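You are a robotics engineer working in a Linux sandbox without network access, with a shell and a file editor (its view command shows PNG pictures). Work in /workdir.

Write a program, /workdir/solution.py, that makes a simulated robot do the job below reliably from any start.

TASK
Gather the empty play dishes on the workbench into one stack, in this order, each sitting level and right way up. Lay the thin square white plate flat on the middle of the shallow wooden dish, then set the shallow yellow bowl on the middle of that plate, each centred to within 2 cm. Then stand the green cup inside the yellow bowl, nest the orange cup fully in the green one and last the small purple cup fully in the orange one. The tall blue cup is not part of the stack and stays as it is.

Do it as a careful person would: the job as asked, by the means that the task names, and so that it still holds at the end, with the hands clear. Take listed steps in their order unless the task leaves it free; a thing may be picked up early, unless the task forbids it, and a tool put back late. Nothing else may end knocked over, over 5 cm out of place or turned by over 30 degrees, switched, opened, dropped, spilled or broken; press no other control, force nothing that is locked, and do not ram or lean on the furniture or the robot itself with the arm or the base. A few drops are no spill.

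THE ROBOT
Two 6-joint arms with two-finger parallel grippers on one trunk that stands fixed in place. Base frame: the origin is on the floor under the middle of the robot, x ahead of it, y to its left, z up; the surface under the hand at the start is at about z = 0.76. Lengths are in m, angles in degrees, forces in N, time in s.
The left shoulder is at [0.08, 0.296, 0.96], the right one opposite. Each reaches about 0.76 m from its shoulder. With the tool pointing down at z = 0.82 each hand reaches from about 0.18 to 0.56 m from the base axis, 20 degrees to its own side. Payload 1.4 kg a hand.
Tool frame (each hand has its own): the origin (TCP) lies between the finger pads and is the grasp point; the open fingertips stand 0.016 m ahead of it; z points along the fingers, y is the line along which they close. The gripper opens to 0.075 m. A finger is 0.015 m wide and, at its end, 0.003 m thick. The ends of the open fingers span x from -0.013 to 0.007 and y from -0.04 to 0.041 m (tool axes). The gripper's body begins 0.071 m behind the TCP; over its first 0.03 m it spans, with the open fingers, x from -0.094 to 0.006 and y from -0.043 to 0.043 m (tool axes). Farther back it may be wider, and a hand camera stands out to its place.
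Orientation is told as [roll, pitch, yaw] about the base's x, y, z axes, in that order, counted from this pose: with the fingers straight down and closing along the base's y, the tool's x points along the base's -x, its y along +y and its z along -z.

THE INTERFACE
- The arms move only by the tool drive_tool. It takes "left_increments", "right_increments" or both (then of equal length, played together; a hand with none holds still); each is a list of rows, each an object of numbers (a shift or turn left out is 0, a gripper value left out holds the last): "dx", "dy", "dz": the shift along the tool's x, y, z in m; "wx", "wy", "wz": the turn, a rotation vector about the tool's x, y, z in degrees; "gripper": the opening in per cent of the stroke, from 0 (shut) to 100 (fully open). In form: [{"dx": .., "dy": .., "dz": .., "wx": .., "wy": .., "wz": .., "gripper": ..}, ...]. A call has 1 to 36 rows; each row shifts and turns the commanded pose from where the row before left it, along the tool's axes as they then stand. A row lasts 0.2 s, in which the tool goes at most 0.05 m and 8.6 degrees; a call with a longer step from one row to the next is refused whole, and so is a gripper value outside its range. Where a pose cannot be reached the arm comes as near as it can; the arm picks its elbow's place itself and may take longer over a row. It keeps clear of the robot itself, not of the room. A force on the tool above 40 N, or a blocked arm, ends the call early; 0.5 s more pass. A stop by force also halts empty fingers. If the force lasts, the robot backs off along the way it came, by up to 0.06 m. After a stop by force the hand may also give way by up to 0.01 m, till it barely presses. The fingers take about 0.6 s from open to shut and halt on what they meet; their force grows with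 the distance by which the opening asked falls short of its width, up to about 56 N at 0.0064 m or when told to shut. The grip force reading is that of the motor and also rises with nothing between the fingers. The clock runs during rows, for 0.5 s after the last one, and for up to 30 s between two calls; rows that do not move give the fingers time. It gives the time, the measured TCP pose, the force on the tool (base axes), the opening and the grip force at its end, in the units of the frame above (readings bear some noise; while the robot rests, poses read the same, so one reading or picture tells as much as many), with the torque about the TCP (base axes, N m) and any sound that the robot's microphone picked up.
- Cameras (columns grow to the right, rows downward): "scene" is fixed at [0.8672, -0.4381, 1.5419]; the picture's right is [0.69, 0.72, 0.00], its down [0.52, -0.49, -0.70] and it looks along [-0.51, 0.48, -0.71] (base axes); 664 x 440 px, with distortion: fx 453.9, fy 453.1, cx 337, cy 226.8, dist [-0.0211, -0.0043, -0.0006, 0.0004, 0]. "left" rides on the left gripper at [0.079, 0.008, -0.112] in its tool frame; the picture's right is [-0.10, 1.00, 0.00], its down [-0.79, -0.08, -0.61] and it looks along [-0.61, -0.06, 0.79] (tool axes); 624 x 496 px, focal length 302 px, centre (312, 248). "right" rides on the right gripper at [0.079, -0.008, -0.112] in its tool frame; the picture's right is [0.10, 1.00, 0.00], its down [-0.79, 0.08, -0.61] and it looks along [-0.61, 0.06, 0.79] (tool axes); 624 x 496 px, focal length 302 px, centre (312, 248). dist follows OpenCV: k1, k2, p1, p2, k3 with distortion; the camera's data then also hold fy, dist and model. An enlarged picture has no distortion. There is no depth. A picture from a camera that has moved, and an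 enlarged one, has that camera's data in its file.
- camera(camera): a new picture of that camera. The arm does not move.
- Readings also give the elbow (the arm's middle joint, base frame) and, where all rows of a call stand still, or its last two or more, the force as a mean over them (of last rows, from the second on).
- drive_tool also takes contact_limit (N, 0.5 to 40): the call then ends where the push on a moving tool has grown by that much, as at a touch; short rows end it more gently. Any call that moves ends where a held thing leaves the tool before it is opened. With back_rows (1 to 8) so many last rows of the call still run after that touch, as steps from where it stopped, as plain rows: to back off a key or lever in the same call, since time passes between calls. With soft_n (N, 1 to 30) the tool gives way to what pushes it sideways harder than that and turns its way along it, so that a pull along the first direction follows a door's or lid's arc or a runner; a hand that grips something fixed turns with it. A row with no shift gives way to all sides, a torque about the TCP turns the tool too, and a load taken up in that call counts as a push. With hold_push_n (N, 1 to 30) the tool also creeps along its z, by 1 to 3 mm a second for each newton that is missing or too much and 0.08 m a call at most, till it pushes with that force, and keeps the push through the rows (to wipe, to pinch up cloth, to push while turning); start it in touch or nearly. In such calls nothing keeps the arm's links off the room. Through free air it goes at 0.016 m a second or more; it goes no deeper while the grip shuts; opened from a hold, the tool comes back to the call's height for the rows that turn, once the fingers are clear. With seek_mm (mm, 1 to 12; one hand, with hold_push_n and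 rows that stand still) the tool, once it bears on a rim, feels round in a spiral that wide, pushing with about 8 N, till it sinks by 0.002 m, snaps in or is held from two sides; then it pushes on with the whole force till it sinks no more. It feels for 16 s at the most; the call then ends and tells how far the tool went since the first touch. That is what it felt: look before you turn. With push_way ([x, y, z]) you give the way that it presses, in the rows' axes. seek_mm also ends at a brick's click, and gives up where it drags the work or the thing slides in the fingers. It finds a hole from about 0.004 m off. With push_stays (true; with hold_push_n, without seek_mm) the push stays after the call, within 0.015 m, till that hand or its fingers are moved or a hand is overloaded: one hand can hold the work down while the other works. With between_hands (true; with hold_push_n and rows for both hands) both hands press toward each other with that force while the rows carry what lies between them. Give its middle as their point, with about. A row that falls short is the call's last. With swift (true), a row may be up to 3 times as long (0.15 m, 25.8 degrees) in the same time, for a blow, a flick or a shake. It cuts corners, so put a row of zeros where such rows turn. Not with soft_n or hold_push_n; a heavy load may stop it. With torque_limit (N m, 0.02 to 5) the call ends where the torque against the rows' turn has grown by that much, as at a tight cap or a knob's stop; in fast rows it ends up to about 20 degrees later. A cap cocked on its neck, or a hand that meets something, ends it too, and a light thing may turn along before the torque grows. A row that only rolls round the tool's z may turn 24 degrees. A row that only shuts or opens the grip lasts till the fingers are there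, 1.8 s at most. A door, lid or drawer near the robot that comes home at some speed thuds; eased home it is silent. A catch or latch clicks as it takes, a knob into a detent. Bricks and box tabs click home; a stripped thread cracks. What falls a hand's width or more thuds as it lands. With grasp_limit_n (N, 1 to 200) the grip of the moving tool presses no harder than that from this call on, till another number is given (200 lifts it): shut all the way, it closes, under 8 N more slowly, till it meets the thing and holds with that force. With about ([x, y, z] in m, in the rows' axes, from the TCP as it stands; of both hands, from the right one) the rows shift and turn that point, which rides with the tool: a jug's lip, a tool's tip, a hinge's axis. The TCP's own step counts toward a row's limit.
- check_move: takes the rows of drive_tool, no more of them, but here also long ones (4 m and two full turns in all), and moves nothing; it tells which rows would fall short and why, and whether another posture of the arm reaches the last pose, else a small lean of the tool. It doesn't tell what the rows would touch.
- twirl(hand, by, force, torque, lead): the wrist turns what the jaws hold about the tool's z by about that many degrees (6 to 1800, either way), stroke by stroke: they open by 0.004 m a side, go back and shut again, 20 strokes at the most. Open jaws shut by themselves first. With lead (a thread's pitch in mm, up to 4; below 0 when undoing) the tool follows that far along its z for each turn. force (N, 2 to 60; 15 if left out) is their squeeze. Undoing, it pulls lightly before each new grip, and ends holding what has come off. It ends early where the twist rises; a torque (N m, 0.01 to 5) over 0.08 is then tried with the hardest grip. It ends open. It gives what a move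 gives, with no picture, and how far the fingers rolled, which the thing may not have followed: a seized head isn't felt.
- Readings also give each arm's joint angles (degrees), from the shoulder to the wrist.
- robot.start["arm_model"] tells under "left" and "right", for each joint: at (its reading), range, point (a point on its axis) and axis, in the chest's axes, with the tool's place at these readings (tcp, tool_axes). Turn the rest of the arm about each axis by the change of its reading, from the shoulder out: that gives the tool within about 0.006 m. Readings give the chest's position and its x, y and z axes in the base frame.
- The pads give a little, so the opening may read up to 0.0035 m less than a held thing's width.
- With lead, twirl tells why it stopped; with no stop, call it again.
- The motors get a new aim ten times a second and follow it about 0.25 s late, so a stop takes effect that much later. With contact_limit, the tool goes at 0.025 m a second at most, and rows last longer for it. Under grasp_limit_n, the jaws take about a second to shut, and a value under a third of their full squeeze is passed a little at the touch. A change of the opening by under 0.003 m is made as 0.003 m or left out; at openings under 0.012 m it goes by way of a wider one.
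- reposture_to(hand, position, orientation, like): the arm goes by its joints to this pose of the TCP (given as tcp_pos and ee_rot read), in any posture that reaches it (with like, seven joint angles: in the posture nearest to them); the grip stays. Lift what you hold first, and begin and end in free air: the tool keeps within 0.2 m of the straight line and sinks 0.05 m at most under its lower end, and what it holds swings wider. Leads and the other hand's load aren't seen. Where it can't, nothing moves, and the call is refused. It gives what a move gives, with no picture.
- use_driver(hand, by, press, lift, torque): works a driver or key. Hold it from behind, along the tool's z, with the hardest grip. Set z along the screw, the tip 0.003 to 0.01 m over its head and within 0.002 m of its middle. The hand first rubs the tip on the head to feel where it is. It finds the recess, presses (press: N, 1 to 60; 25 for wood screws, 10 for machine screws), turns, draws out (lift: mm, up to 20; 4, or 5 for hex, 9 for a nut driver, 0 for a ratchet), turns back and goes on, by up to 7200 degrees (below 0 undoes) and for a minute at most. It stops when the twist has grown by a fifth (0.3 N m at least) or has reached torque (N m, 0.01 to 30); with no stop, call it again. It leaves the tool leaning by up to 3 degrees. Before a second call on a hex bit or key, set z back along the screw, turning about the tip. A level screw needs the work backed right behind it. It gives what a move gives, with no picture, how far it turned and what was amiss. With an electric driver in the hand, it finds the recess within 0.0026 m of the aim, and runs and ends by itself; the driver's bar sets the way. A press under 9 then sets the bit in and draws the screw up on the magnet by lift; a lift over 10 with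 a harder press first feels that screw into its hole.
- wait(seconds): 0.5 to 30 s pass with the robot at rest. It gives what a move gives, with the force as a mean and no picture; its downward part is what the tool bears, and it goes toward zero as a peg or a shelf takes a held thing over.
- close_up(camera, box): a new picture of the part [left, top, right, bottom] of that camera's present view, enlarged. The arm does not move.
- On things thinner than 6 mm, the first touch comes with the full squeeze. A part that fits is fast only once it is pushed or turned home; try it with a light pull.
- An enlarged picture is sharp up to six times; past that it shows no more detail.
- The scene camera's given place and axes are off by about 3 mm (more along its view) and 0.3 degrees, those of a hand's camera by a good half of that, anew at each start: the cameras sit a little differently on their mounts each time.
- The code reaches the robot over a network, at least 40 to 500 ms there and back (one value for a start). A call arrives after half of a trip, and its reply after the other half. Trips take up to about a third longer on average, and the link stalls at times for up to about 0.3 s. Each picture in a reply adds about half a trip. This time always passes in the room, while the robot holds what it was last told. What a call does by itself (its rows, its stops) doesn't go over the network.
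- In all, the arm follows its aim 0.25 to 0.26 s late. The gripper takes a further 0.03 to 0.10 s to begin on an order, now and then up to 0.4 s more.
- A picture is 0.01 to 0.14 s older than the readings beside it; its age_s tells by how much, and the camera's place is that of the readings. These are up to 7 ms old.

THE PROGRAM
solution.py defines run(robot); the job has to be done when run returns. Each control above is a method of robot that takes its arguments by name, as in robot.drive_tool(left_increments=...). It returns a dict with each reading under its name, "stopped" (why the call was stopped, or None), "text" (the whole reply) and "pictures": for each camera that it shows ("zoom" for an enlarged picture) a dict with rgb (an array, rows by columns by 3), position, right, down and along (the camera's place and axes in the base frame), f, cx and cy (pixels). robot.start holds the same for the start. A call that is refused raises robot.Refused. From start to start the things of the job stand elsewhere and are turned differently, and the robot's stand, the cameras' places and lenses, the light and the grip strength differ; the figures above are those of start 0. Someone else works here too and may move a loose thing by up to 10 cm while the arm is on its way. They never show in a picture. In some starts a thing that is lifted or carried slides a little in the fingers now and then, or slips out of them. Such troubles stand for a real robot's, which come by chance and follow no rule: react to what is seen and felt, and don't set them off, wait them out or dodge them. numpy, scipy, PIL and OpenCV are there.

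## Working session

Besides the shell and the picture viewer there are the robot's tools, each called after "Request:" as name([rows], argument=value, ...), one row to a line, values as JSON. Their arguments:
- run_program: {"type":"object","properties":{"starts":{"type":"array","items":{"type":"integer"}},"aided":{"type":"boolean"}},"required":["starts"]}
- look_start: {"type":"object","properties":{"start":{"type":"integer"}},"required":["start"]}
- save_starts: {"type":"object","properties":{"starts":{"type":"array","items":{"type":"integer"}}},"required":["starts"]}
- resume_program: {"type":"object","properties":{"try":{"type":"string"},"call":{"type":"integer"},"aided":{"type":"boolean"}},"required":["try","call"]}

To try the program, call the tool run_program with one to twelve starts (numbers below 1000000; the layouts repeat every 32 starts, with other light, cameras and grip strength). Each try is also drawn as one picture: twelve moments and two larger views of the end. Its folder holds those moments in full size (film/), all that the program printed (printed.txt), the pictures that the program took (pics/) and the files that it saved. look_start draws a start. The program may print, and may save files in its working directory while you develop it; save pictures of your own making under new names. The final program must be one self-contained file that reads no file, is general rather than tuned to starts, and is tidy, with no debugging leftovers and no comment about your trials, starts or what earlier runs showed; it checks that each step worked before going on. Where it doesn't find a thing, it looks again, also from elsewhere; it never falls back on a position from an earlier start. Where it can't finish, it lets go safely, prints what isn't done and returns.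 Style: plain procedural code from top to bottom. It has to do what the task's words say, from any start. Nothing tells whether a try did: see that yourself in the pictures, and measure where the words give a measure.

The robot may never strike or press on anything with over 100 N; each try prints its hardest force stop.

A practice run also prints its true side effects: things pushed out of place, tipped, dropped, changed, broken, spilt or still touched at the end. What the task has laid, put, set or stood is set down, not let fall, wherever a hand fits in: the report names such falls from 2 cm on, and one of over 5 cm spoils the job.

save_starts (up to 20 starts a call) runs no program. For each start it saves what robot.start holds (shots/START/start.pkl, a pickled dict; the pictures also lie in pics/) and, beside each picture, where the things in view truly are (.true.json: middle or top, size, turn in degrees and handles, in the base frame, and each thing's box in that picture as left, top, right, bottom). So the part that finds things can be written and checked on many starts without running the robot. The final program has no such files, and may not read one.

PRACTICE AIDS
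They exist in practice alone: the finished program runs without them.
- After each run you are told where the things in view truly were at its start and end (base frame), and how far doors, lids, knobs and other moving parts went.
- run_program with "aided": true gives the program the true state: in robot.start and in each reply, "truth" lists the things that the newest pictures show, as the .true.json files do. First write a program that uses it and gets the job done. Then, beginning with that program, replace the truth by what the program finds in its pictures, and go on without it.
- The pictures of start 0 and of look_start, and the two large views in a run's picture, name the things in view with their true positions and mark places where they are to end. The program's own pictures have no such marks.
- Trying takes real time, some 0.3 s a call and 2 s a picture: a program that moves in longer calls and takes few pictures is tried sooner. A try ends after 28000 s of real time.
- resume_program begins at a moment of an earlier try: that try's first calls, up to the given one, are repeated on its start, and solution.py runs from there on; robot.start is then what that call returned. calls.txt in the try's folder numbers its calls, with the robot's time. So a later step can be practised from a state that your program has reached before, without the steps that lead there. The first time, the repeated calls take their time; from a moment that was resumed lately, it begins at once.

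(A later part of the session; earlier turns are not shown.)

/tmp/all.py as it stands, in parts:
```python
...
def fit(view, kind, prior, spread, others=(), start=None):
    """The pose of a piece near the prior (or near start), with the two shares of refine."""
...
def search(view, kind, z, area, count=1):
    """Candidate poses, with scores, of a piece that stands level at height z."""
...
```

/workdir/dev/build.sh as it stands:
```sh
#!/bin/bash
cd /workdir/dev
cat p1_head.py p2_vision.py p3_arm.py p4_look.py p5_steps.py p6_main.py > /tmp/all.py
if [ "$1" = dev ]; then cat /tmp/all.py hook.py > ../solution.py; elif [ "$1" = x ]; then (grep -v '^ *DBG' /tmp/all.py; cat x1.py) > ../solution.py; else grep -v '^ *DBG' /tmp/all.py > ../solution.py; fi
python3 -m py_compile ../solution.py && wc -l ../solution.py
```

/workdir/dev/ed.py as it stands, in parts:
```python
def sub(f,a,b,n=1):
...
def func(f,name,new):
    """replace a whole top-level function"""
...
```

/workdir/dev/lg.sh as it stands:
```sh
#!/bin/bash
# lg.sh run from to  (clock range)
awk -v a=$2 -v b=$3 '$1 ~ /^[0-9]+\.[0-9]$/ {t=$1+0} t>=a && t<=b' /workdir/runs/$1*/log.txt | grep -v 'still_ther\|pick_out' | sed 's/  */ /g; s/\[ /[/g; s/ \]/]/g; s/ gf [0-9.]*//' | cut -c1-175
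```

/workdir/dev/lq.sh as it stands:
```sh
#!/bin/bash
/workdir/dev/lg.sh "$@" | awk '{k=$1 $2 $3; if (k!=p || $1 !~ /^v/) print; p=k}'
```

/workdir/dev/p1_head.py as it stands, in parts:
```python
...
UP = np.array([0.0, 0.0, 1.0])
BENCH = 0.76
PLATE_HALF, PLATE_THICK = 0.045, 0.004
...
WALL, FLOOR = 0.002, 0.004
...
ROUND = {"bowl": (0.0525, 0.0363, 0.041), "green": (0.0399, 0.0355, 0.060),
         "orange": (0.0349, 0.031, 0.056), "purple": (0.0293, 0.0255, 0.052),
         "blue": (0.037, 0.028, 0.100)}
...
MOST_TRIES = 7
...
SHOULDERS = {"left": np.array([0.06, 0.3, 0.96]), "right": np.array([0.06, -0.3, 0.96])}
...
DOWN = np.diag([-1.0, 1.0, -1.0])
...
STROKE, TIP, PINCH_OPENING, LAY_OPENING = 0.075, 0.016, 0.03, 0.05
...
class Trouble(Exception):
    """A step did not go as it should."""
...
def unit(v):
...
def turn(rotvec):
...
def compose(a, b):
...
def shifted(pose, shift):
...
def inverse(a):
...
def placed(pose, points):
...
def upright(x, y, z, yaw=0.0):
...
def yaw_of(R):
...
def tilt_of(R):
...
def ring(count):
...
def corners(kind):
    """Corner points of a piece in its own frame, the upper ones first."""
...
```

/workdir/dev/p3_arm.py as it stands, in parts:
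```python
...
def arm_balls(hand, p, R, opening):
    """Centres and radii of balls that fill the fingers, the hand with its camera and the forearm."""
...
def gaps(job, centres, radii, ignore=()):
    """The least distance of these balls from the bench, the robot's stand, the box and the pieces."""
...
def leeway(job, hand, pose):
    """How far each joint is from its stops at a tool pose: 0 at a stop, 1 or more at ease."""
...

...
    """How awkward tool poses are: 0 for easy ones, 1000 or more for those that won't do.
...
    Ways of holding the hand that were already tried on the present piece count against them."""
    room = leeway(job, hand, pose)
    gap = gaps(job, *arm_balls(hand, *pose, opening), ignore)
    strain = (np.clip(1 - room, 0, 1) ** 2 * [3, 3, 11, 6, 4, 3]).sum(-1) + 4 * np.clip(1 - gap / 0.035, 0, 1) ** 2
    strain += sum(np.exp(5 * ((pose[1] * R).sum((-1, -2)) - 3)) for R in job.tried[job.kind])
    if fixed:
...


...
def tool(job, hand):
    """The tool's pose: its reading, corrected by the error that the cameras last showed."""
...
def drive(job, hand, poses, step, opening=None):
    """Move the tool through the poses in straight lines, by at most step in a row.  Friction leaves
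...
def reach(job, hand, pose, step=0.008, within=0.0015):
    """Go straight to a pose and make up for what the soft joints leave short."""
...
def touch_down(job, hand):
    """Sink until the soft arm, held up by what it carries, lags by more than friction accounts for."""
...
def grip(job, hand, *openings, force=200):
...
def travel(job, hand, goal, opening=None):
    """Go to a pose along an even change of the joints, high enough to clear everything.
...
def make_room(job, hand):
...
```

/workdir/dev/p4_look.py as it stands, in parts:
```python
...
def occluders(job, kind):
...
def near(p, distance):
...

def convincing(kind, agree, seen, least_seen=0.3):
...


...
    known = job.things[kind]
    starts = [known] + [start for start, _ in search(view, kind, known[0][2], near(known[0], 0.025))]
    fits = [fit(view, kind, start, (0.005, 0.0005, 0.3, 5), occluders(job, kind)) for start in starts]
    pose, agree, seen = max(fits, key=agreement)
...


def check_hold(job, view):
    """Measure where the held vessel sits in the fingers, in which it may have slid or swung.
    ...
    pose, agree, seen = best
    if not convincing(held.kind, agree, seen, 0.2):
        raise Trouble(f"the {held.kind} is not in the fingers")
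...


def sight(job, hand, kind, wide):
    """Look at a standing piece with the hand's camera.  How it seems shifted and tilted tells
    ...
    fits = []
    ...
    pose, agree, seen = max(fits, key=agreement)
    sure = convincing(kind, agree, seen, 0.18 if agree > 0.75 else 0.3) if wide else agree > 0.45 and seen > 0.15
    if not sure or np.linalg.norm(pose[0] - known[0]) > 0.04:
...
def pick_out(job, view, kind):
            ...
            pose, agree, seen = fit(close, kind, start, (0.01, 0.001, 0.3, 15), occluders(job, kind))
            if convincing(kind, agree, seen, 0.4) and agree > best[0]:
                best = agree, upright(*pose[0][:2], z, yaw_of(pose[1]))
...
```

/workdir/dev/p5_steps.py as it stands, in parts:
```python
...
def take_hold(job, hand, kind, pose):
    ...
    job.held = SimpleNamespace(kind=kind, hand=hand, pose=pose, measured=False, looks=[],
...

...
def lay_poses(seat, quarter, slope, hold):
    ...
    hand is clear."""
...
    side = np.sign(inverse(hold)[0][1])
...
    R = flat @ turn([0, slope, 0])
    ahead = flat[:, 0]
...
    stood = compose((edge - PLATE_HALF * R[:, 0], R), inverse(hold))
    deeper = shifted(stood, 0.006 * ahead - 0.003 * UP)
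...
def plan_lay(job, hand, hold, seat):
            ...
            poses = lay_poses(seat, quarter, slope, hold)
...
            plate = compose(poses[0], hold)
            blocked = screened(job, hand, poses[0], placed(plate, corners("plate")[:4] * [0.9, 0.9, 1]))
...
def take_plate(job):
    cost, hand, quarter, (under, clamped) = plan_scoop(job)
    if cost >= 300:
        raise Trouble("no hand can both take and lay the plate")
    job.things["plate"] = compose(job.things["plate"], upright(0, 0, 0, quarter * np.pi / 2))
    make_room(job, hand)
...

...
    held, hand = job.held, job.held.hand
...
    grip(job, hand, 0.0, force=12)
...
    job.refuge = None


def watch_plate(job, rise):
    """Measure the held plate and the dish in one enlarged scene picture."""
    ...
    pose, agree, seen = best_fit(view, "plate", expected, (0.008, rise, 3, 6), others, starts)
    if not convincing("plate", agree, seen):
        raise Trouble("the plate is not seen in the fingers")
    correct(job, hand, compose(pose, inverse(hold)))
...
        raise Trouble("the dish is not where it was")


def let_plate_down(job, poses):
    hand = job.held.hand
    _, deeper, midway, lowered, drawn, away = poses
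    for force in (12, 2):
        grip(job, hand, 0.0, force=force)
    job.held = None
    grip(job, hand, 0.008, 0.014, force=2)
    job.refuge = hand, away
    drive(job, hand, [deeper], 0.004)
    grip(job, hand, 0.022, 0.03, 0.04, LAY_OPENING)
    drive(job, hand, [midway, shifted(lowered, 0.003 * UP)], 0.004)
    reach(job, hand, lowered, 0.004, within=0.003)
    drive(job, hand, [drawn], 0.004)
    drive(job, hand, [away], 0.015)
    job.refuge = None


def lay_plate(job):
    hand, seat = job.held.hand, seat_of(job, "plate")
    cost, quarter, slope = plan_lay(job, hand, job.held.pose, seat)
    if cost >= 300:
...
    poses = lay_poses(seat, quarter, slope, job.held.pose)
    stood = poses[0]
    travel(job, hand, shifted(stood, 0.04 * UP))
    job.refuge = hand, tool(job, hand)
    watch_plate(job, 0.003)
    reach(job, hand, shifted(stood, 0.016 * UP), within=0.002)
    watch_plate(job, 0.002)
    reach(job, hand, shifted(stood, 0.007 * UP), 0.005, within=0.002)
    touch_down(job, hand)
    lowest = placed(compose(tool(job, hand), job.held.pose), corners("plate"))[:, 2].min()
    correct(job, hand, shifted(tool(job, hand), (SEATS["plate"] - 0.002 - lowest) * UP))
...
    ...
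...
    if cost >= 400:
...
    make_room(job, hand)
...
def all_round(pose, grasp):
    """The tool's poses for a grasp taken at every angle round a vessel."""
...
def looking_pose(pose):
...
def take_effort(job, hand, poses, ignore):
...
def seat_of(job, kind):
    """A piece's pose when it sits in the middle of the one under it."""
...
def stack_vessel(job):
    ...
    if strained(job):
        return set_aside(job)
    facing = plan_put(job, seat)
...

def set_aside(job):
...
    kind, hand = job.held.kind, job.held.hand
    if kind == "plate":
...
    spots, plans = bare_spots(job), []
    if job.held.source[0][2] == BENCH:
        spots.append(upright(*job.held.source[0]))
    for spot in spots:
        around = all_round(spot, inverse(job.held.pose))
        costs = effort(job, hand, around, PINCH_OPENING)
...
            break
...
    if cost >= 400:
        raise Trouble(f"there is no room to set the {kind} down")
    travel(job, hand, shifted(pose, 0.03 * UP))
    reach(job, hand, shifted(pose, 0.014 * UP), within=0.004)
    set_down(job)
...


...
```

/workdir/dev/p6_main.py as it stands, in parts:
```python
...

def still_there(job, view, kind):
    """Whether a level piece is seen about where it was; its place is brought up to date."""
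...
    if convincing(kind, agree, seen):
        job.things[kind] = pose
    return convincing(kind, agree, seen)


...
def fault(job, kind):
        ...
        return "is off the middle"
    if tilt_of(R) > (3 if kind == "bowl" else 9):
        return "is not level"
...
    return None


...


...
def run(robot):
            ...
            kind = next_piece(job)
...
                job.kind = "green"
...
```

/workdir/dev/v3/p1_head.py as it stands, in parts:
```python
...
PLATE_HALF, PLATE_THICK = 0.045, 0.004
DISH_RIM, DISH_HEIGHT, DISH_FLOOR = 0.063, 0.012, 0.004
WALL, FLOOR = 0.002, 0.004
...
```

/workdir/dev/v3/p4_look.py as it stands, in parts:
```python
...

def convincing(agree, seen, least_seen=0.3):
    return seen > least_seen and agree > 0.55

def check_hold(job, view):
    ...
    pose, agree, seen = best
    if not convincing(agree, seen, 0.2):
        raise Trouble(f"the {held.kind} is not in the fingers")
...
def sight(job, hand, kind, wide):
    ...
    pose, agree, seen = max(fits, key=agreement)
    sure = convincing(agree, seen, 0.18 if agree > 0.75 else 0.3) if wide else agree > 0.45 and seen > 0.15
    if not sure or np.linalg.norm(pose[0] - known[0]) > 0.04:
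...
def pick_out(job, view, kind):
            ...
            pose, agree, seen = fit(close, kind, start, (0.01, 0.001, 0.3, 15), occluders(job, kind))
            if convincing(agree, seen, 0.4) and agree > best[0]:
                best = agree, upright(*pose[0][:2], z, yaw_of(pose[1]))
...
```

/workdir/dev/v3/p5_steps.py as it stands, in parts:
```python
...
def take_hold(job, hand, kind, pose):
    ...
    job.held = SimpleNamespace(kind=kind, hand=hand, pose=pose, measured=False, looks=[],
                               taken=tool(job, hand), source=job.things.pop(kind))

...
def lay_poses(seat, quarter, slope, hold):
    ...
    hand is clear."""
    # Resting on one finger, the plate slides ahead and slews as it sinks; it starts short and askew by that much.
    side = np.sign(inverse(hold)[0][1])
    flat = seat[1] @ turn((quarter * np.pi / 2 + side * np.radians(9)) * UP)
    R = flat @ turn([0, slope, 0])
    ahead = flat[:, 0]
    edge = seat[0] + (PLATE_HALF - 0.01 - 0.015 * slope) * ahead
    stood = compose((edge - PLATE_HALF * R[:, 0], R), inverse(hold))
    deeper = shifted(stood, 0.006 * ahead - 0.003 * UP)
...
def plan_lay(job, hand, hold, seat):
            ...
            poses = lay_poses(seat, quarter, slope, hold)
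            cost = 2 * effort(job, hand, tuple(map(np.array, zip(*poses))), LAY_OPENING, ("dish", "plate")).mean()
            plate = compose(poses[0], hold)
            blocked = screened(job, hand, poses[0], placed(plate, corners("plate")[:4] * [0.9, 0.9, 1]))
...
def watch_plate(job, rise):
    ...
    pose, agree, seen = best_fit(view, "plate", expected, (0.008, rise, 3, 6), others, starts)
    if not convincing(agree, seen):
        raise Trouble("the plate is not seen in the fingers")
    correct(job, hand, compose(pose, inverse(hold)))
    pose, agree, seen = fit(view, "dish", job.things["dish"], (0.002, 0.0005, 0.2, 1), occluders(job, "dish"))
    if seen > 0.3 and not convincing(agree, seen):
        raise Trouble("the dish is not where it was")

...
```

```bash
cd /workdir/dev; mkdir -p v3; cp p?_*.py v3/; cat > /tmp/e.py <<'E'
from ed import *
# 1. threshold by kind
sub('p4_look.py','''def convincing(agree, seen, least_seen=0.3):
    return seen > least_seen and agree > 0.55''','''def convincing(kind, agree, seen, least_seen=0.3):
    """Whether a fit shows the piece.  Wood on wood, two sides of the dish may hardly show."""
    return seen > least_seen and agree > (0.44 if kind == "dish" else 0.55)''')
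sub('p4_look.py','convincing(agree, seen, 0.2)','convincing(held.kind, agree, seen, 0.2)')
sub('p4_look.py','convincing(agree, seen, 0.18','convincing(kind, agree, seen, 0.18')
sub('p4_look.py','convincing(agree, seen, 0.4)','convincing(kind, agree, seen, 0.4)')
sub('p6_main.py','convincing(agree, seen)','convincing(kind, agree, seen)',9)
sub('p5_steps.py','''    if not convincing(agree, seen):
        raise Trouble("the plate is not seen''','''    if not convincing("plate", agree, seen):
        raise Trouble("the plate is not seen''')
sub('p5_steps.py','''    pose, agree, seen = fit(view, "dish", job.things["dish"], (0.002, 0.0005, 0.2, 1), occluders(job, "dish"))
    if seen > 0.3 and not convincing(agree, seen):
        raise Trouble("the dish is not where it was")''','''    pose, agree, seen = fit_level(job, view, "dish")
    if seen > 0.4 and (agree < 0.35 or np.linalg.norm(pose[0] - job.things["dish"][0]) > 0.006):
        raise Trouble("the dish is not where it was")''')
sub('p4_look.py','''def check_hold(job, view):''','''def fit_level(job, view, kind):
    """The best fit of a piece that stands level about where it was."""
    known = job.things[kind]
    starts = [known] + [start for start, _ in search(view, kind, known[0][2], near(known[0], 0.025))]
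    fits = [fit(view, kind, start, (0.005, 0.0005, 0.3, 5), occluders(job, kind)) for start in starts]
    pose, agree, seen = max(fits, key=agreement)
    return upright(*pose[0][:2], known[0][2], yaw_of(pose[1])), agree, seen


def check_hold(job, view):''')
func('p6_main.py','still_there','''def still_there(job, view, kind):
    """Whether a level piece is seen about where it was; its place is brought up to date."""
    pose, agree, seen = fit_level(job, view, kind)
    if convincing(kind, agree, seen):
        job.things[kind] = pose
    return convincing(kind, agree, seen)
''')
# 3. aim off
sub('p5_steps.py','''    # Resting on one finger, the plate slides ahead and slews as it sinks; it starts short and askew by that much.
    side = np.sign(inverse(hold)[0][1])
    flat = seat[1] @ turn((quarter * np.pi / 2 + side * np.radians(9)) * UP)
    R = flat @ turn([0, slope, 0])
    ahead = flat[:, 0]
    edge = seat[0] + (PLATE_HALF - 0.01 - 0.015 * slope) * ahead
''','''    # Resting on one finger, the plate slides and slews as it sinks; it starts short and askew by that much.
    side = np.sign(inverse(hold)[0][1])
    flat = seat[1] @ turn((quarter * np.pi / 2 + 0.26 * side * slope) * UP)
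    R = flat @ turn([0, slope, 0])
    ahead = flat[:, 0]
    edge = seat[0] + flat @ [PLATE_HALF - 0.008 - 0.021 * slope, -0.0045 * side * slope, 0]
''')
# 4. margins
func('p3_arm.py','effort','''def effort(job, hand, pose, opening, ignore=(), fixed=False):
    """How awkward tool poses are: 0 for easy ones, 1000 or more for those that won't do.
    Where the work fixes the poses, narrow margins cost much but still do.
    Ways of holding the hand that were already tried on the present piece count against them."""
    room = leeway(job, hand, pose)
    gap = gaps(job, *arm_balls(hand, *pose, opening), ignore)
    strain = (np.clip(1 - room, 0, 1) ** 2 * [3, 3, 11, 6, 4, 3]).sum(-1) + 4 * np.clip(1 - gap / 0.035, 0, 1) ** 2
    strain += sum(np.exp(5 * ((pose[1] * R).sum((-1, -2)) - 3)) for R in job.tried[job.kind])
    if fixed:
        strain += 30 * np.clip(1 - room.min(-1) / 0.6, 0, 1) ** 2 + 80 * np.clip(1 - gap / 0.014, 0, 1) ** 2
    least_room, least_gap = (0.05, 0.002) if fixed else (0.12, 0.006)
    return strain + 1000 * ((room < least_room).any(-1) | (gap < least_gap))
''')
sub('p5_steps.py','''            cost = 2 * effort(job, hand, tuple(map(np.array, zip(*poses))), LAY_OPENING, ("dish", "plate")).mean()
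''','''            way = tuple(map(np.array, zip(*poses)))
            cost = 2 * effort(job, hand, way, LAY_OPENING, ("dish", "plate"), fixed=True).mean()
''')
sub('p5_steps.py','''    if cost >= 400:
        raise Trouble("no hand can both take''','''    if cost >= 300:
        raise Trouble("no hand can both take''')
# 5. putting the plate back
sub('p5_steps.py','''                               taken=tool(job, hand), source=job.things.pop(kind))''','''                               taken=tool(job, hand), error=job.error[hand], source=job.things.pop(kind))''')
sub('p5_steps.py','''def watch_plate(job, rise):''','''def return_plate(job):
    """Lay the held plate back on the blue cup, the way it was taken."""
    held, hand = job.held, job.held.hand
    job.error[hand] = held.error
    rim = placed(held.source, ROUND["blue"][0] * ring(16))
    pose = shifted(held.taken, placed(inverse(compose(held.taken, held.pose)), rim)[:, 2].max() * UP)
    travel(job, hand, shifted(pose, 0.04 * UP))
    reach(job, hand, pose, 0.005, within=0.003)
    job.things["plate"], job.held = held.source, None
    job.refuge = hand, shifted(pose, -0.05 * unit(pose[1][:, 2] * [1, 1, 0]))
    grip(job, hand, 0.0, force=12)
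    grip(job, hand, *np.linspace(0.008, STROKE, 9))
    drive(job, hand, [job.refuge[1]], 0.006)
    job.refuge = None


def watch_plate(job, rise):''')
sub('p5_steps.py','''    if cost >= 300:
        raise Trouble("the dish is out of reach")''','''    if cost >= 300:
        return_plate(job)
        raise Trouble("the dish is out of reach with that grasp")''')
func('p5_steps.py','set_aside','''def set_aside(job):
    """Set what a hand holds down: the plate where it was, a vessel on a bare part of the bench."""
    kind, hand = job.held.kind, job.held.hand
    if kind == "plate":
        return return_plate(job)
    spots, plans = bare_spots(job), []
    if job.held.source[0][2] == BENCH:
        spots.append(upright(*job.held.source[0]))
    for spot in spots:
        around = all_round(spot, inverse(job.held.pose))
        costs = effort(job, hand, around, PINCH_OPENING)
        plans.append((costs.min(), spot, (around[0][costs.argmin()], around[1][costs.argmin()])))
        if costs.min() < 3:
            break
    cost, spot, pose = min(plans, key=lambda plan: plan[0], default=(1000, None, None))
    if cost >= 400:
        raise Trouble(f"there is no room to set the {kind} down")
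    travel(job, hand, shifted(pose, 0.03 * UP))
    reach(job, hand, shifted(pose, 0.014 * UP), within=0.004)
    set_down(job)
    return let_go(job, spot)
''')
# 6. centring
sub('p5_steps.py','''    let_plate_down(job, poses)


# ---''','''    let_plate_down(job, poses)


def plate_extent(job):
    """How far the plate's corners reach towards the sides of the dish."""
    return abs(placed(compose(inverse(job.things["dish"]), job.things["plate"]), corners("plate"))[:, :2]).max()


def centre_plate(job):
    """Press on the plate with the shut fingertips and draw it to the middle of the dish."""
    plans = []
    for hand in SHOULDERS:
        for pitch in np.radians([0, 15, 30]):
            R = turn([0, -pitch, 0]) @ DOWN
            poses = all_round(job.things["plate"], (PLATE_THICK * UP - TIP * R[:, 2], R))
            costs = take_effort(job, hand, poses, ("dish", "plate")) + 4 * pitch ** 2
            plans.append((costs.min(), hand, (poses[0][costs.argmin()], poses[1][costs.argmin()])))
    cost, hand, pose = min(plans, key=lambda plan: plan[0])
    if cost >= 400:
        raise Trouble("no hand can reach the plate")
    make_room(job, hand)
    travel(job, hand, looking_pose(pose), 0.0)
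    job.refuge = hand, shifted(pose, 0.05 * UP)
    sight(job, hand, "plate", wide=True)
    reach(job, hand, shifted(pose, 0.012 * UP), within=0.003)
    touch_down(job, hand)
    way = (seat_of(job, "plate")[0] - job.things["plate"][0]) * [1, 1, 0]
    drive(job, hand, [shifted(tool(job, hand), way + 0.003 * unit(way) - 0.007 * UP)], 0.003)
    drive(job, hand, [shifted(tool(job, hand), 0.04 * UP)], 0.008)
    job.refuge = None


# ---''')
sub('p1_head.py','''DISH_RIM, DISH_HEIGHT, DISH_FLOOR = 0.063, 0.012, 0.004''','''DISH_RIM, DISH_INSIDE, DISH_HEIGHT, DISH_FLOOR = 0.063, 0.0613, 0.012, 0.004''')
sub('p6_main.py','''    if tilt_of(R) > (3 if kind == "bowl" else 9):
        return "is not level"
    return None
''','''    if tilt_of(R) > (3 if kind == "bowl" else 9):
        return "is not level"
    if stacked(job) == ["plate"] and plate_extent(job) > DISH_INSIDE:
        return "rests on the rim of the dish"
    return None


def worth_centring(job):
    """Whether the bare plate lies so near the dish's rim that it may rest on it."""
    return (job.held is None and stacked(job) == ["plate"] and len(job.tried["plate"]) < MOST_TRIES - 2
            and (fault(job, "plate") or plate_extent(job) > DISH_INSIDE - 0.0012))
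''')
sub('p6_main.py','''            if worth_straightening(job):''','''            if worth_centring(job):
                job.kind = "plate"
                centre_plate(job)
            elif worth_straightening(job):''')
E
PYTHONPATH=. python3 /tmp/e.py && ./build.sh dev && time python3 t43.py; python3 t44.py | grep -v '^[01] '
```

```text
1698 ../solution.py
15 15 7.9 7.5 l [3.02 2.6  0.33 1.36 1.85 3.37] gap 21 take 1.04 slope 61 fails 1 1 0
302 14 17.7 10.2 r [5.01 4.2  0.88 1.68 2.31 3.03] gap 17 take 0.48 slope 61 fails 0 0 0
305 17 5.7 4.3 r [4.79 3.88 0.82 2.63 2.64 1.67] gap 13 take 0.86 slope 54 fails 0 0 0
310 22 4.4 1.3 r [4.36 3.79 0.98 3.17 3.36 1.6 ] gap 15 take 0.77 slope 54 fails 0 0 0
mean fails, lay stops, take stops [0.06 0.06 0.06]
clean box [ 0.53 -0.45  0.76] 45.00000000000001 [0.12 0.09 0.09]
box [ 0.53 -0.45  0.76] 45.00008773803712 [0.13 0.09 0.09]
302 27.94548470868245 right 2
clean box [ 0.69 -0.08  0.76] 89.99999999999999 [0.13 0.1  0.09]
box [ 0.7  -0.08  0.76] 5.710594654083251 [0.1  0.14 0.09]
305 5.135276934306795 right 3
real	0m55.467s
user	1m48.533s
sys	0m0.161s
```

```bash
cd /workdir/dev; cat > force.py <<'E'
_wc, _lay, _cp = worth_centring, lay_plate, centre_plate
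_S.forced = 0; _S.returned = 0
def worth_centring(job):
    if stacked(job) == ['plate'] and job.held is None:
        T = _S.T; d = (np.array(T['plate']['centre']) - T['dish']['centre']) * 1000
        print('SUM', f"extent {plate_extent(job)*1000:.1f} off {d} yaw {(T['plate']['yaw']-T['dish']['yaw']+45)%90-45} tilt {T['plate']['tilt']} dish {T['dish']['centre']}")
        _S.forced += 1
        if _S.forced == 1: return True
    return _wc(job)
def lay_plate(job):
    if not _S.returned and FORCE_RETURN:
        _S.returned = 1; stand_by(job); return_plate(job); raise Trouble('forced return')
    _lay(job)
def take_vessel(job, kind): raise KeyboardInterrupt
_run2 = _run
def _run(robot):
    try: _run2(robot)
    except KeyboardInterrupt: pass
FORCE_RETURN = True
E
./build.sh dev; cat force.py >> ../solution.py
```

```text
1698 ../solution.py
```

Request:
run_program(starts=[302,305,310,300,203,227], aided=true)

```text
start 302: the program ran to its end; ended at 327 s after 151 calls; force stops 0; side effects: tile was dropped, not set down; picture: runs/058_start302/film.png
truly, at the start (base frame, m): art tile middle [0.212, -0.566, 0.862], turned 45.0 degrees; coin dish middle [0.395, -0.344, 0.766], turned 77.0 degrees; bubble trough middle [0.585, -0.199, 0.781], turned -36.0 degrees; big nesting cup middle [0.492, -0.035, 0.79], turned -26.0 degrees; bubble cup top [0.585, -0.199, 0.764], turned -36.0 degrees; middle nesting cup middle [0.318, -0.198, 0.788], turned 3.0 degrees; nest cup top [0.492, -0.035, 0.764], turned -26.0 degrees; small nesting cup middle [0.401, -0.136, 0.786], turned -73.0 degrees; nest cup top [0.318, -0.198, 0.764], turned 3.0 degrees; plastic cup middle [0.212, -0.566, 0.81], turned 45.0 degrees; cell tester test button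 middle [0.29, -0.643, 0.789], slid to -0.0 (shut 0.0, open 0.003); rechargeable cell middle [0.214, -0.701, 0.791], turned -135.0 degrees; cell tester contact flap middle [0.347, -0.7, 0.84], turned to -0.0 degrees (shut 0.0, open 115.0); rechargeable cell middle [0.243, -0.731, 0.791], turned -135.0 degrees; cell tester middle [0.318, -0.672, 0.798], turned -135.0 degrees; disc polisher crank middle [0.442, -0.562, 0.822], turned to 0.0 degrees (shut 0.0, open 360.0)
truly, at the end (base frame, m): art tile middle [0.211, -0.496, 0.762], turned 111.0 degrees; coin dish middle [0.395, -0.344, 0.766], turned 77.0 degrees; bubble trough middle [0.585, -0.199, 0.781], turned -36.0 degrees; big nesting cup middle [0.492, -0.035, 0.79], turned -26.0 degrees; bubble cup top [0.585, -0.199, 0.764], turned -36.0 degrees; middle nesting cup middle [0.318, -0.198, 0.788], turned 3.0 degrees; nest cup top [0.492, -0.035, 0.764], turned -26.0 degrees; small nesting cup middle [0.401, -0.136, 0.786], turned -73.0 degrees; nest cup top [0.318, -0.198, 0.764], turned 3.0 degrees; plastic cup middle [0.209, -0.58, 0.81], turned 41.0 degrees; cell tester contact flap middle [0.347, -0.7, 0.84], turned to -0.0 degrees (shut 0.0, open 115.0); disc polisher crank middle [0.442, -0.562, 0.822], turned to 0.0 degrees (shut 0.0, open 360.0); cell tester test button middle [0.29, -0.643, 0.789], slid to -0.0 (shut 0.0, open 0.003); disc polisher lid middle [0.511, -0.488, 0.849], turned to -0.0 degrees (shut 0.0, open 100.0); cell tester middle [0.318, -0.672, 0.798], turned -135.0 degrees; rechargeable cell middle [0.214, -0.701, 0.791], turned -135.0 degrees
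truly, parts that move: cell tester test button slides from 0 (shut) to 3 (open) mm: -0 at the start, -0 to -0 on the way, -0 at the end; cell tester contact flap turns from 0 (shut) to 115 (open) degrees: -0 at the start, -0 to -0 on the way, -0 at the end; disc polisher crank turns from 0 (shut) to 360 (open) degrees: 0 at the start, 0 to 0 on the way, 0 at the end; disc polisher lid turns from 0 (shut) to 100 (open) degrees: -0 at the start, -0 to -0 on the way, -0 at the end
47s v12 Trying again: forced return.
88s v23 Trying again: the plate is not found.
135s v35 Trying again: the plate is not where it was.
176s v46 Trying again: the plate is not found.
223s v59 Trying again: the plate is not where it was.
272s v71 Trying again: the plate is not where it was.
321s v83 Trying again: the plate is not where it was.
327s v83 Not done: the plate is not in the stack; the bowl is not in the stack; the green is not in the stack; the orange is not in the stack; the purple is not in the stack.

start 305: the program ran to its end; ended at 190 s after 96 calls; force stops 0; side effects: none; picture: runs/058_start305/film.png
truly, at the start (base frame, m): art tile middle [0.55, -0.25, 0.862], turned 90.0 degrees; coin dish middle [0.528, -0.004, 0.766], turned -160.0 degrees; bubble trough middle [0.539, 0.18, 0.781], turned -177.0 degrees; big nesting cup middle [0.383, 0.143, 0.79], turned -4.0 degrees; bubble cup top [0.539, 0.18, 0.764], turned -177.0 degrees; middle nesting cup middle [0.383, -0.144, 0.788], turned -54.0 degrees; nest cup top [0.383, 0.143, 0.764], turned -4.0 degrees; small nesting cup middle [0.369, -0.021, 0.786], turned -68.0 degrees; nest cup top [0.383, -0.144, 0.764], turned -54.0 degrees; plastic cup middle [0.55, -0.25, 0.81], turned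 90.0 degrees
truly, at the end (base frame, m): art tile middle [0.536, -0.002, 0.766], turned -154.0 degrees; coin dish middle [0.528, -0.004, 0.766], turned -160.0 degrees; bubble trough middle [0.539, 0.18, 0.781], turned -177.0 degrees; big nesting cup middle [0.383, 0.143, 0.79], turned -4.0 degrees; bubble cup top [0.539, 0.18, 0.764], turned -177.0 degrees; middle nesting cup middle [0.383, -0.144, 0.788], turned -54.0 degrees; nest cup top [0.383, 0.143, 0.764], turned -4.0 degrees; small nesting cup middle [0.369, -0.021, 0.786], turned -68.0 degrees; nest cup top [0.383, -0.144, 0.764], turned -54.0 degrees; plastic cup middle [0.55, -0.25, 0.81], turned 90.0 degrees
truly, parts that move: disc polisher lid turns from 0 (shut) to 100 (open) degrees: -0 at the start, -0 to -0 on the way, -0 at the end; disc polisher crank turns from 0 (shut) to 360 (open) degrees: 0 at the start, 0 to 0 on the way, 0 at the end; cell tester contact flap turns from 0 (shut) to 115 (open) degrees: -0 at the start, -0 to -0 on the way, -0 at the end; circuit board contact flap turns from 0 (shut) to 115 (open) degrees: -0 at the start, -0 to -0 on the way, -0 at the end
58s v21 Trying again: forced return.
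150s v32 SUM extent 59.5 off [9. 3. 0.] yaw 6.0 tilt 0 dish [0.528, -0.004, 0.766]
189s v35 SUM extent 57.4 off [8. 2. 0.] yaw 6.0 tilt 0 dish [0.528, -0.004, 0.766]

start 310: the program ran to its end; ended at 162 s after 89 calls; force stops 0; side effects: none; picture: runs/058_start310/film.png
truly, at the start (base frame, m): art tile middle [0.6, -0.25, 0.862], turned 90.0 degrees; coin dish middle [0.567, -0.017, 0.766], turned -55.0 degrees; bubble trough middle [0.601, 0.148, 0.781], turned 3.0 degrees; big nesting cup middle [0.466, 0.285, 0.79], turned -68.0 degrees; bubble cup top [0.601, 0.148, 0.764], turned 3.0 degrees; middle nesting cup middle [0.43, 0.033, 0.788], turned 90.0 degrees; small nesting cup middle [0.499, 0.153, 0.786], turned 173.0 degrees; nest cup top [0.43, 0.033, 0.764], turned 90.0 degrees; plastic cup middle [0.6, -0.25, 0.81], turned 90.0 degrees
truly, at the end (base frame, m): art tile middle [0.568, -0.013, 0.766], turned 26.0 degrees; coin dish middle [0.567, -0.017, 0.766], turned -56.0 degrees; bubble trough middle [0.601, 0.148, 0.781], turned 3.0 degrees; big nesting cup middle [0.466, 0.285, 0.79], turned -68.0 degrees; bubble cup top [0.601, 0.148, 0.764], turned 3.0 degrees; middle nesting cup middle [0.43, 0.033, 0.788], turned 90.0 degrees; small nesting cup middle [0.499, 0.153, 0.786], turned 173.0 degrees
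truly, parts that move: cell tester test button slides from 0 (shut) to 3 (open) mm: -0 at the start, -0 to -0 on the way, -0 at the end; circuit board contact flap turns from 0 (shut) to 115 (open) degrees: -0 at the start, -0 to -0 on the way, -0 at the end; cell tester contact flap turns from 0 (shut) to 115 (open) degrees: -0 at the start, -0 to -0 on the way, -0 at the end; disc polisher crank turns from 0 (shut) to 360 (open) degrees: 0 at the start, 0 to 0 on the way, 0 at the end; disc polisher lid turns from 0 (shut) to 100 (open) degrees: -0 at the start, -0 to -0 on the way, -0 at the end
48s v14 Trying again: forced return.
126s v25 SUM extent 55.3 off [1. 4. 0.] yaw -8.0 tilt 0 dish [0.567, -0.017, 0.766]
162s v28 SUM extent 55.1 off [1. 4. 0.] yaw -8.0 tilt 0 dish [0.567, -0.017, 0.766]

start 300: the program ran to its end; ended at 171 s after 91 calls; force stops 0; side effects: none; picture: runs/058_start300/film.png
truly, at the start (base frame, m): art tile middle [0.6, -0.25, 0.862], turned 90.0 degrees; coin dish middle [0.566, 0.007, 0.766], turned -121.0 degrees; bubble trough middle [0.593, 0.246, 0.781], turned -121.0 degrees; big nesting cup middle [0.511, 0.403, 0.79], turned 104.0 degrees; bubble cup top [0.593, 0.246, 0.764], turned -121.0 degrees; middle nesting cup middle [0.421, 0.08, 0.788], turned -4.0 degrees; nest cup top [0.511, 0.403, 0.764], turned 104.0 degrees; small nesting cup middle [0.422, 0.179, 0.786], turned 133.0 degrees; plastic cup middle [0.6, -0.25, 0.81], turned 90.0 degrees
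truly, at the end (base frame, m): art tile middle [0.569, 0.014, 0.766], turned 51.0 degrees; coin dish middle [0.566, 0.007, 0.766], turned -121.0 degrees; bubble trough middle [0.593, 0.246, 0.781], turned -121.0 degrees; big nesting cup middle [0.511, 0.403, 0.79], turned 104.0 degrees; bubble cup top [0.593, 0.246, 0.764], turned -121.0 degrees; middle nesting cup middle [0.421, 0.08, 0.788], turned -4.0 degrees; nest cup top [0.511, 0.403, 0.764], turned 104.0 degrees; small nesting cup middle [0.422, 0.179, 0.786], turned 133.0 degrees
truly, parts that move: cell tester test button slides from 0 (shut) to 3 (open) mm: -0 at the start, -0 to -0 on the way, -0 at the end; circuit board contact flap turns from 0 (shut) to 115 (open) degrees: -0 at the start, -0 to -0 on the way, -0 at the end; cell tester contact flap turns from 0 (shut) to 115 (open) degrees: -0 at the start, -0 to -0 on the way, -0 at the end; disc polisher lid turns from 0 (shut) to 100 (open) degrees: -0 at the start, -0 to -0 on the way, -0 at the end; disc polisher crank turns from 0 (shut) to 360 (open) degrees: 0 at the start, 0 to 0 on the way, 0 at the end; orange bench drawer slides from 0 (shut) to 400 (open) mm: 0 at the start, 0 to 0 on the way, 0 at the end
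50s v16 Trying again: forced return.
133s v27 SUM extent 59.0 off [3. 8. 0.] yaw -8.0 tilt 0 dish [0.566, 0.007, 0.766]
170s v30 SUM extent 58.3 off [3. 7. 0.] yaw -8.0 tilt 0 dish [0.566, 0.007, 0.766]

start 203: the program ran to its end; ended at 320 s after 144 calls; force stops 0; side effects: cup tipped; cup was pushed out of place; tile was dropped, not set down; picture: runs/058_start203/film.png
truly, at the start (base frame, m): art tile middle [0.55, -0.25, 0.862], turned 90.0 degrees; coin dish middle [0.506, 0.174, 0.766], turned -94.0 degrees; bubble trough middle [0.549, 0.31, 0.781], turned -177.0 degrees; big nesting cup middle [0.409, 0.329, 0.79], turned -169.0 degrees; bubble cup top [0.549, 0.31, 0.764], turned -177.0 degrees; middle nesting cup middle [0.372, 0.087, 0.788], turned 46.0 degrees; nest cup top [0.409, 0.329, 0.764], turned -169.0 degrees; small nesting cup middle [0.376, 0.229, 0.786], turned 152.0 degrees; nest cup top [0.372, 0.087, 0.764], turned 46.0 degrees; plastic cup middle [0.55, -0.25, 0.81], turned 90.0 degrees; rechargeable cell middle [0.647, -0.345, 0.791], turned -90.0 degrees; game disc middle [0.69, 0.249, 0.791], turned -90.0 degrees; cell tester test button middle [0.66, -0.25, 0.789], slid to -0.0 (shut 0.0, open 0.003); disc stand middle [0.69, 0.249, 0.778], turned 90.0 degrees; rechargeable cell middle [0.689, -0.345, 0.791], turned -90.0 degrees
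truly, at the end (base frame, m): art tile middle [0.589, -0.13, 0.762], turned 165.0 degrees; coin dish middle [0.506, 0.174, 0.766], turned -94.0 degrees; bubble trough middle [0.549, 0.31, 0.781], turned -177.0 degrees; big nesting cup middle [0.409, 0.329, 0.79], turned -169.0 degrees; bubble cup top [0.549, 0.31, 0.764], turned -177.0 degrees; middle nesting cup middle [0.372, 0.087, 0.788], turned 46.0 degrees; nest cup top [0.409, 0.329, 0.764], turned -169.0 degrees; small nesting cup middle [0.376, 0.229, 0.786], turned 152.0 degrees; nest cup top [0.372, 0.087, 0.764], turned 46.0 degrees
truly, parts that move: cell tester test button slides from 0 (shut) to 3 (open) mm: -0 at the start, -0 to -0 on the way, -0 at the end; disc polisher lid turns from 0 (shut) to 100 (open) degrees: -0 at the start, -0 to -0 on the way, -0 at the end; disc polisher crank turns from 0 (shut) to 360 (open) degrees: 0 at the start, 0 to 0 on the way, 0 at the end; counting coin bank reset button slides from 0 (shut) to 3 (open) mm: -0 at the start, -0 to -0 on the way, -0 at the end; toy safe number button slides from 0 (shut) to 3 (open) mm: -0 at the start, -0 to -0 on the way, -0 at the end; cell tester contact flap turns from 0 (shut) to 115 (open) degrees: -0 at the start, -0 to -0 on the way, -0 at the end; circuit board contact flap turns from 0 (shut) to 115 (open) degrees: -0 at the start, -0 to -0 on the way, -0 at the end; toy safe door turns from 0 (shut) to 110 (open) degrees: 0 at the start, 0 to 0 on the way, 0 at the end
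60s v12 Trying again: forced return.
111s v24 Trying again: the plate is not found.
152s v35 Trying again: the plate is not found.
192s v44 Trying again: the plate is not found.
233s v54 Trying again: the plate is not found.
274s v65 Trying again: the plate is not found.
316s v77 Trying again: the plate is not found.
320s v77 Not done: the plate is not in the stack; the bowl is not in the stack; the green is not in the stack; the orange is not in the stack; the purple is not in the stack.

start 227: the program ran to its end; ended at 152 s after 84 calls; force stops 0; side effects: cup tipped; cup was pushed out of place; picture: runs/058_start227/film.png
truly, at the start (base frame, m): art tile middle [0.55, -0.3, 0.862], turned 90.0 degrees; coin dish middle [0.523, -0.124, 0.766], turned 79.0 degrees; bubble trough middle [0.557, 0.13, 0.781], turned -89.0 degrees; big nesting cup middle [0.391, 0.203, 0.79], turned -60.0 degrees; bubble cup top [0.557, 0.13, 0.764], turned -89.0 degrees; middle nesting cup middle [0.378, -0.177, 0.788], turned 160.0 degrees; nest cup top [0.391, 0.203, 0.764], turned -60.0 degrees; small nesting cup middle [0.442, 0.021, 0.786], turned 29.0 degrees; nest cup top [0.378, -0.177, 0.764], turned 160.0 degrees; plastic cup middle [0.55, -0.3, 0.81], turned 90.0 degrees
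truly, at the end (base frame, m): art tile middle [0.571, -0.176, 0.776], turned 142.0 degrees; coin dish middle [0.523, -0.124, 0.766], turned 79.0 degrees; bubble trough middle [0.557, 0.13, 0.781], turned -89.0 degrees; big nesting cup middle [0.391, 0.203, 0.79], turned -60.0 degrees; bubble cup top [0.557, 0.13, 0.764], turned -89.0 degrees; middle nesting cup middle [0.378, -0.177, 0.788], turned 160.0 degrees; nest cup top [0.391, 0.203, 0.764], turned -60.0 degrees; small nesting cup middle [0.442, 0.021, 0.786], turned 29.0 degrees; nest cup top [0.378, -0.177, 0.764], turned 160.0 degrees; plastic cup middle [0.503, -0.33, 0.793], turned 46.0 degrees
truly, parts that move: disc polisher lid turns from 0 (shut) to 100 (open) degrees: -0 at the start, -0 to -0 on the way, -0 at the end; toy safe number button slides from 0 (shut) to 3 (open) mm: -0 at the start, -0 to -0 on the way, -0 at the end; toy safe door turns from 0 (shut) to 110 (open) degrees: 0 at the start, 0 to 0 on the way, 0 at the end; cell tester test button slides from 0 (shut) to 3 (open) mm: -0 at the start, -0 to -0 on the way, -0 at the end; disc polisher crank turns from 0 (shut) to 360 (open) degrees: 0 at the start, 0 to 0 on the way, 0 at the end; cell tester contact flap turns from 0 (shut) to 115 (open) degrees: -0 at the start, -0 to -0 on the way, -0 at the end; orange bench drawer slides from 0 (shut) to 400 (open) mm: 0 at the start, 0 to 0 on the way, 0 at the end
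58s v14 Trying again: forced return.
82s v24 Trying again: no hand can both take and lay the plate.
101s v34 Trying again: no hand can both take and lay the plate.
120s v44 Trying again: no hand can both take and lay the plate.
140s v54 Trying again: no hand can both take and lay the plate.
149s v56 Trying again: no hand can both take and lay the plate.
149s v58 Trying again: no hand can both take and lay the plate.
149s v58 Not done: the plate is not in the stack; the bowl is not in the stack; the green is not in the stack; the orange is not in the stack; the purple is not in the stack.
```

```bash
cd /workdir; dev/lq.sh 058_start302 28 48; echo; dev/lq.sh 058_start203 40 61; echo;  dev/lq.sh 058_start227 42 59; echo; dev/lq.sh 058_start300 150 168; ls runs/058_start302/film
```

```text
 32.6 take_plate:grip r rows 11 at [214.6 -505.2 886.] miss [-1.3 -1.5 -2.5] F [3.2 1.3 -0.2] open 3.0 q [-20 11 148 -2 -72 -19] 
 34.5 take_plate:drive r rows 6 at [216.2 -505.3 920.5] miss [1.6 -0.1 -0.5] F [-0.9 -0.1 -1.9] open 3.0 q [-20 4 145 10 -72 -18] 
 36.1 stand_by:travel r rows 5 at [213.7 -505.7 946.6] miss [-0.9 -0.5 0.6] F [0.4 -0.1 -2.8] open 3.0 q [-20 -2 143 16 -72 -20] 
 37.8 return_plate:travel r rows 5 at [214.2 -504.3 925.2] miss [-0.4 0.9 -1.8] F [0.8 -0.2 0.7] open 3.0 q [-20 3 145 12 -72 -17] 
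 40.2 return_plate:reach r rows 9 at [214.7 -505.9 886.8] miss [0.1 -0.7 -0.2] F [-0.8 0.5 2.7] open 3.0 q [-20 11 148 -2 -72 -20] 
 41.2 return_plate:grip r rows 2 at [214.6 -505.9 886.3] miss [0. -0.7 -0.7] F [1. 0.8 1.6] open 3.6 q [-20 11 149 -3 -72 -20] 
 44.5 return_plate:grip r rows 10 at [211.9 -507. 899.3] miss [-2.7 -1.8 12.3] F [0.5 0.6 4.] open 74.2 q [-20 11 148 -1 -76 -20] 
 47.1 return_plate:drive r rows 10 at [229.9 -456.1 879.7] miss [1.9 0.9 -7.3] F [-1.6 1.3 -0.1] open 74.5 q [-8 16 139 35 -70 16] 
Trying again: forced return.

 40.4 take_plate:grip l rows 11 at [516. -206.6 884.] miss [-0. -1.4 -2.9] F [-1.6 2.9 2.1] open 2.9 q [-40 67 72 -44 -20 -90] 
 42.3 take_plate:drive l rows 6 at [514.7 -206.5 914.3] miss [-1.3 0.1 -4.7] F [4.1 -3.9 -3.5] open 2.9 q [-40 63 73 -40 -20 -90] 
 45.5 stand_by:travel l rows 12 at [419.9 -277.8 941.3] miss [-1.2 0.3 -2.7] F [0.7 -0.2 -1.3] open 2.9 q [-50 60 73 -36 -20 -90] 
 48.7 return_plate:travel l rows 12 at [517.3 -206.7 914.9] miss [1.3 -0.1 2.4] F [-1.3 1.6 0.7] open 2.9 q [-40 63 73 -40 -20 -91] 
 51.4 return_plate:reach l rows 10 at [515.7 -207.2 875.7] miss [-0.3 -0.6 3.2] F [-3.6 2.8 2.4] open 2.9 q [-40 69 71 -45 -20 -90] 
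 52.5 return_plate:reach l rows 2 at [516.7 -207.2 872.1] miss [0.7 -0.6 -0.4] F [-5.1 3.3 2.4] open 2.9 q [-40 70 71 -45 -20 -91] 
 53.6 return_plate:grip l rows 2 at [516.9 -207.2 872.3] miss [0.9 -0.6 -0.2] F [-4. 2.3 1.8] open 3.5 q [-40 70 71 -45 -20 -91] 
 56.5 return_plate:grip l rows 10 at [519.5 -209.1 900.1] miss [3.5 -2.5 27.6] F [-1.4 1.4 2.4] open 74.6 q [-40 69 70 -50 -20 -91] 
 59.6 return_plate:drive l rows 12 at [486.7 -161.1 849.7] miss [-4.2 2.3 -22.8] F [3.2 -3.4 -3.] open 74.9 q [-38 61 90 -50 -22 -89] 
Trying again: forced return.

 42.6 take_plate:drive l rows 6 at [511.2 -251.2 914.8] miss [-0.4 -0.1 -5.3] F [5.4 -4.6 -3.1] open 3.0 q [-45 67 64 -38 -14 -92] 
 45.7 stand_by:travel l rows 12 at [409. -321.3 940.8] miss [-0. -0.2 -4.3] F [0.7 -2.1 -2.8] open 3.0 q [-55 65 62 -34 -14 -91] 
 48.7 return_plate:travel l rows 12 at [509.7 -252.8 918.7] miss [-1.9 -1.7 6.7] F [1.2 -0.3 1.8] open 3.0 q [-45 67 63 -37 -15 -92] 
 51.5 return_plate:reach l rows 11 at [512.9 -251. 870.6] miss [1.3 0.1 -1.4] F [-5.3 4.9 3.6] open 3.0 q [-45 74 61 -42 -14 -92] 
 52.6 return_plate:grip l rows 2 at [513.3 -250.9 870.7] miss [1.7 0.2 -1.3] F [-2.8 2.2 1.4] open 3.6 q [-45 74 61 -42 -14 -92] 
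 55.6 return_plate:grip l rows 10 at [515.3 -252.4 897.8] miss [3.7 -1.3 25.8] F [-0.8 -0.6 0.6] open 74.2 q [-45 74 60 -47 -14 -93] 
 58.4 return_plate:drive l rows 11 at [482.7 -205.3 848.5] miss [-3.9 2.5 -23.5] F [4.3 -5.2 -3.1] open 74.6 q [-44 64 84 -50 -16 -92] 
Trying again: forced return.

 150.7 centre_plate:reach l rows 2 at [566.1 21.9 789.9] miss [-1.1 1.5 -3.9] F [-3.6 2.1 0.9] open 0.0 q [-28 63 53 34 -9 13] 
 151.8 centre_plate:reach l rows 2 at [565.8 20.3 791.7] miss [-1.4 -0.1 -2.1] F [-3.8 0.9 -1.9] open 0.0 q [-29 63 52 35 -8 12] 
 153.1 centre_plate:touch_down l rows 3 at [569. 18.2 790.6] miss [3.2 -2.1 3.9] F [-12.4 7.9 1.1] open 0.0 q [-29 64 52 34 -8 12] 
 154.3 centre_plate:touch_down l rows 3 at [567.6 18.9 785.7] miss [-1.4 0.7 0.1] F [-4.1 1.7 1.8] open 0.0 q [-29 64 53 33 -8 12] 
 155.6 centre_plate:touch_down l rows 3 at [569.3 18.2 785.2] miss [1.7 -0.7 4.5] F [-1.3 0.6 2.8] open 0.0 q [-29 64 53 33 -8 12] 
 157.5 centre_plate:drive l rows 6 at [565.3 8.4 785.6] miss [-0. 0.8 7.4] F [-6.8 3.9 1.4] open 0.0 q [-30 64 52 33 -8 11] 
 159.5 centre_plate:drive l rows 7 at [563.5 7.9 819.4] miss [-1.8 -0.5 -6.2] F [-0.8 -0.4 -2.3] open 0.0 q [-30 62 48 39 -8 11] 
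 167.4 park:travel l rows 36 at [400.1 491.4 1041.4] miss [113.8 -35. -27.4] F [-1.5 -1.1 -1.9] open 0.0 q [29 13 76 66 -2 0] 
00_0s.png
01_18s.png
02_44s.png
03_62s.png
04_88s.png
05_109s.png
06_141s.png
07_168s.png
08_193s.png
09_229s.png
10_277s.png
11_327s.png
```

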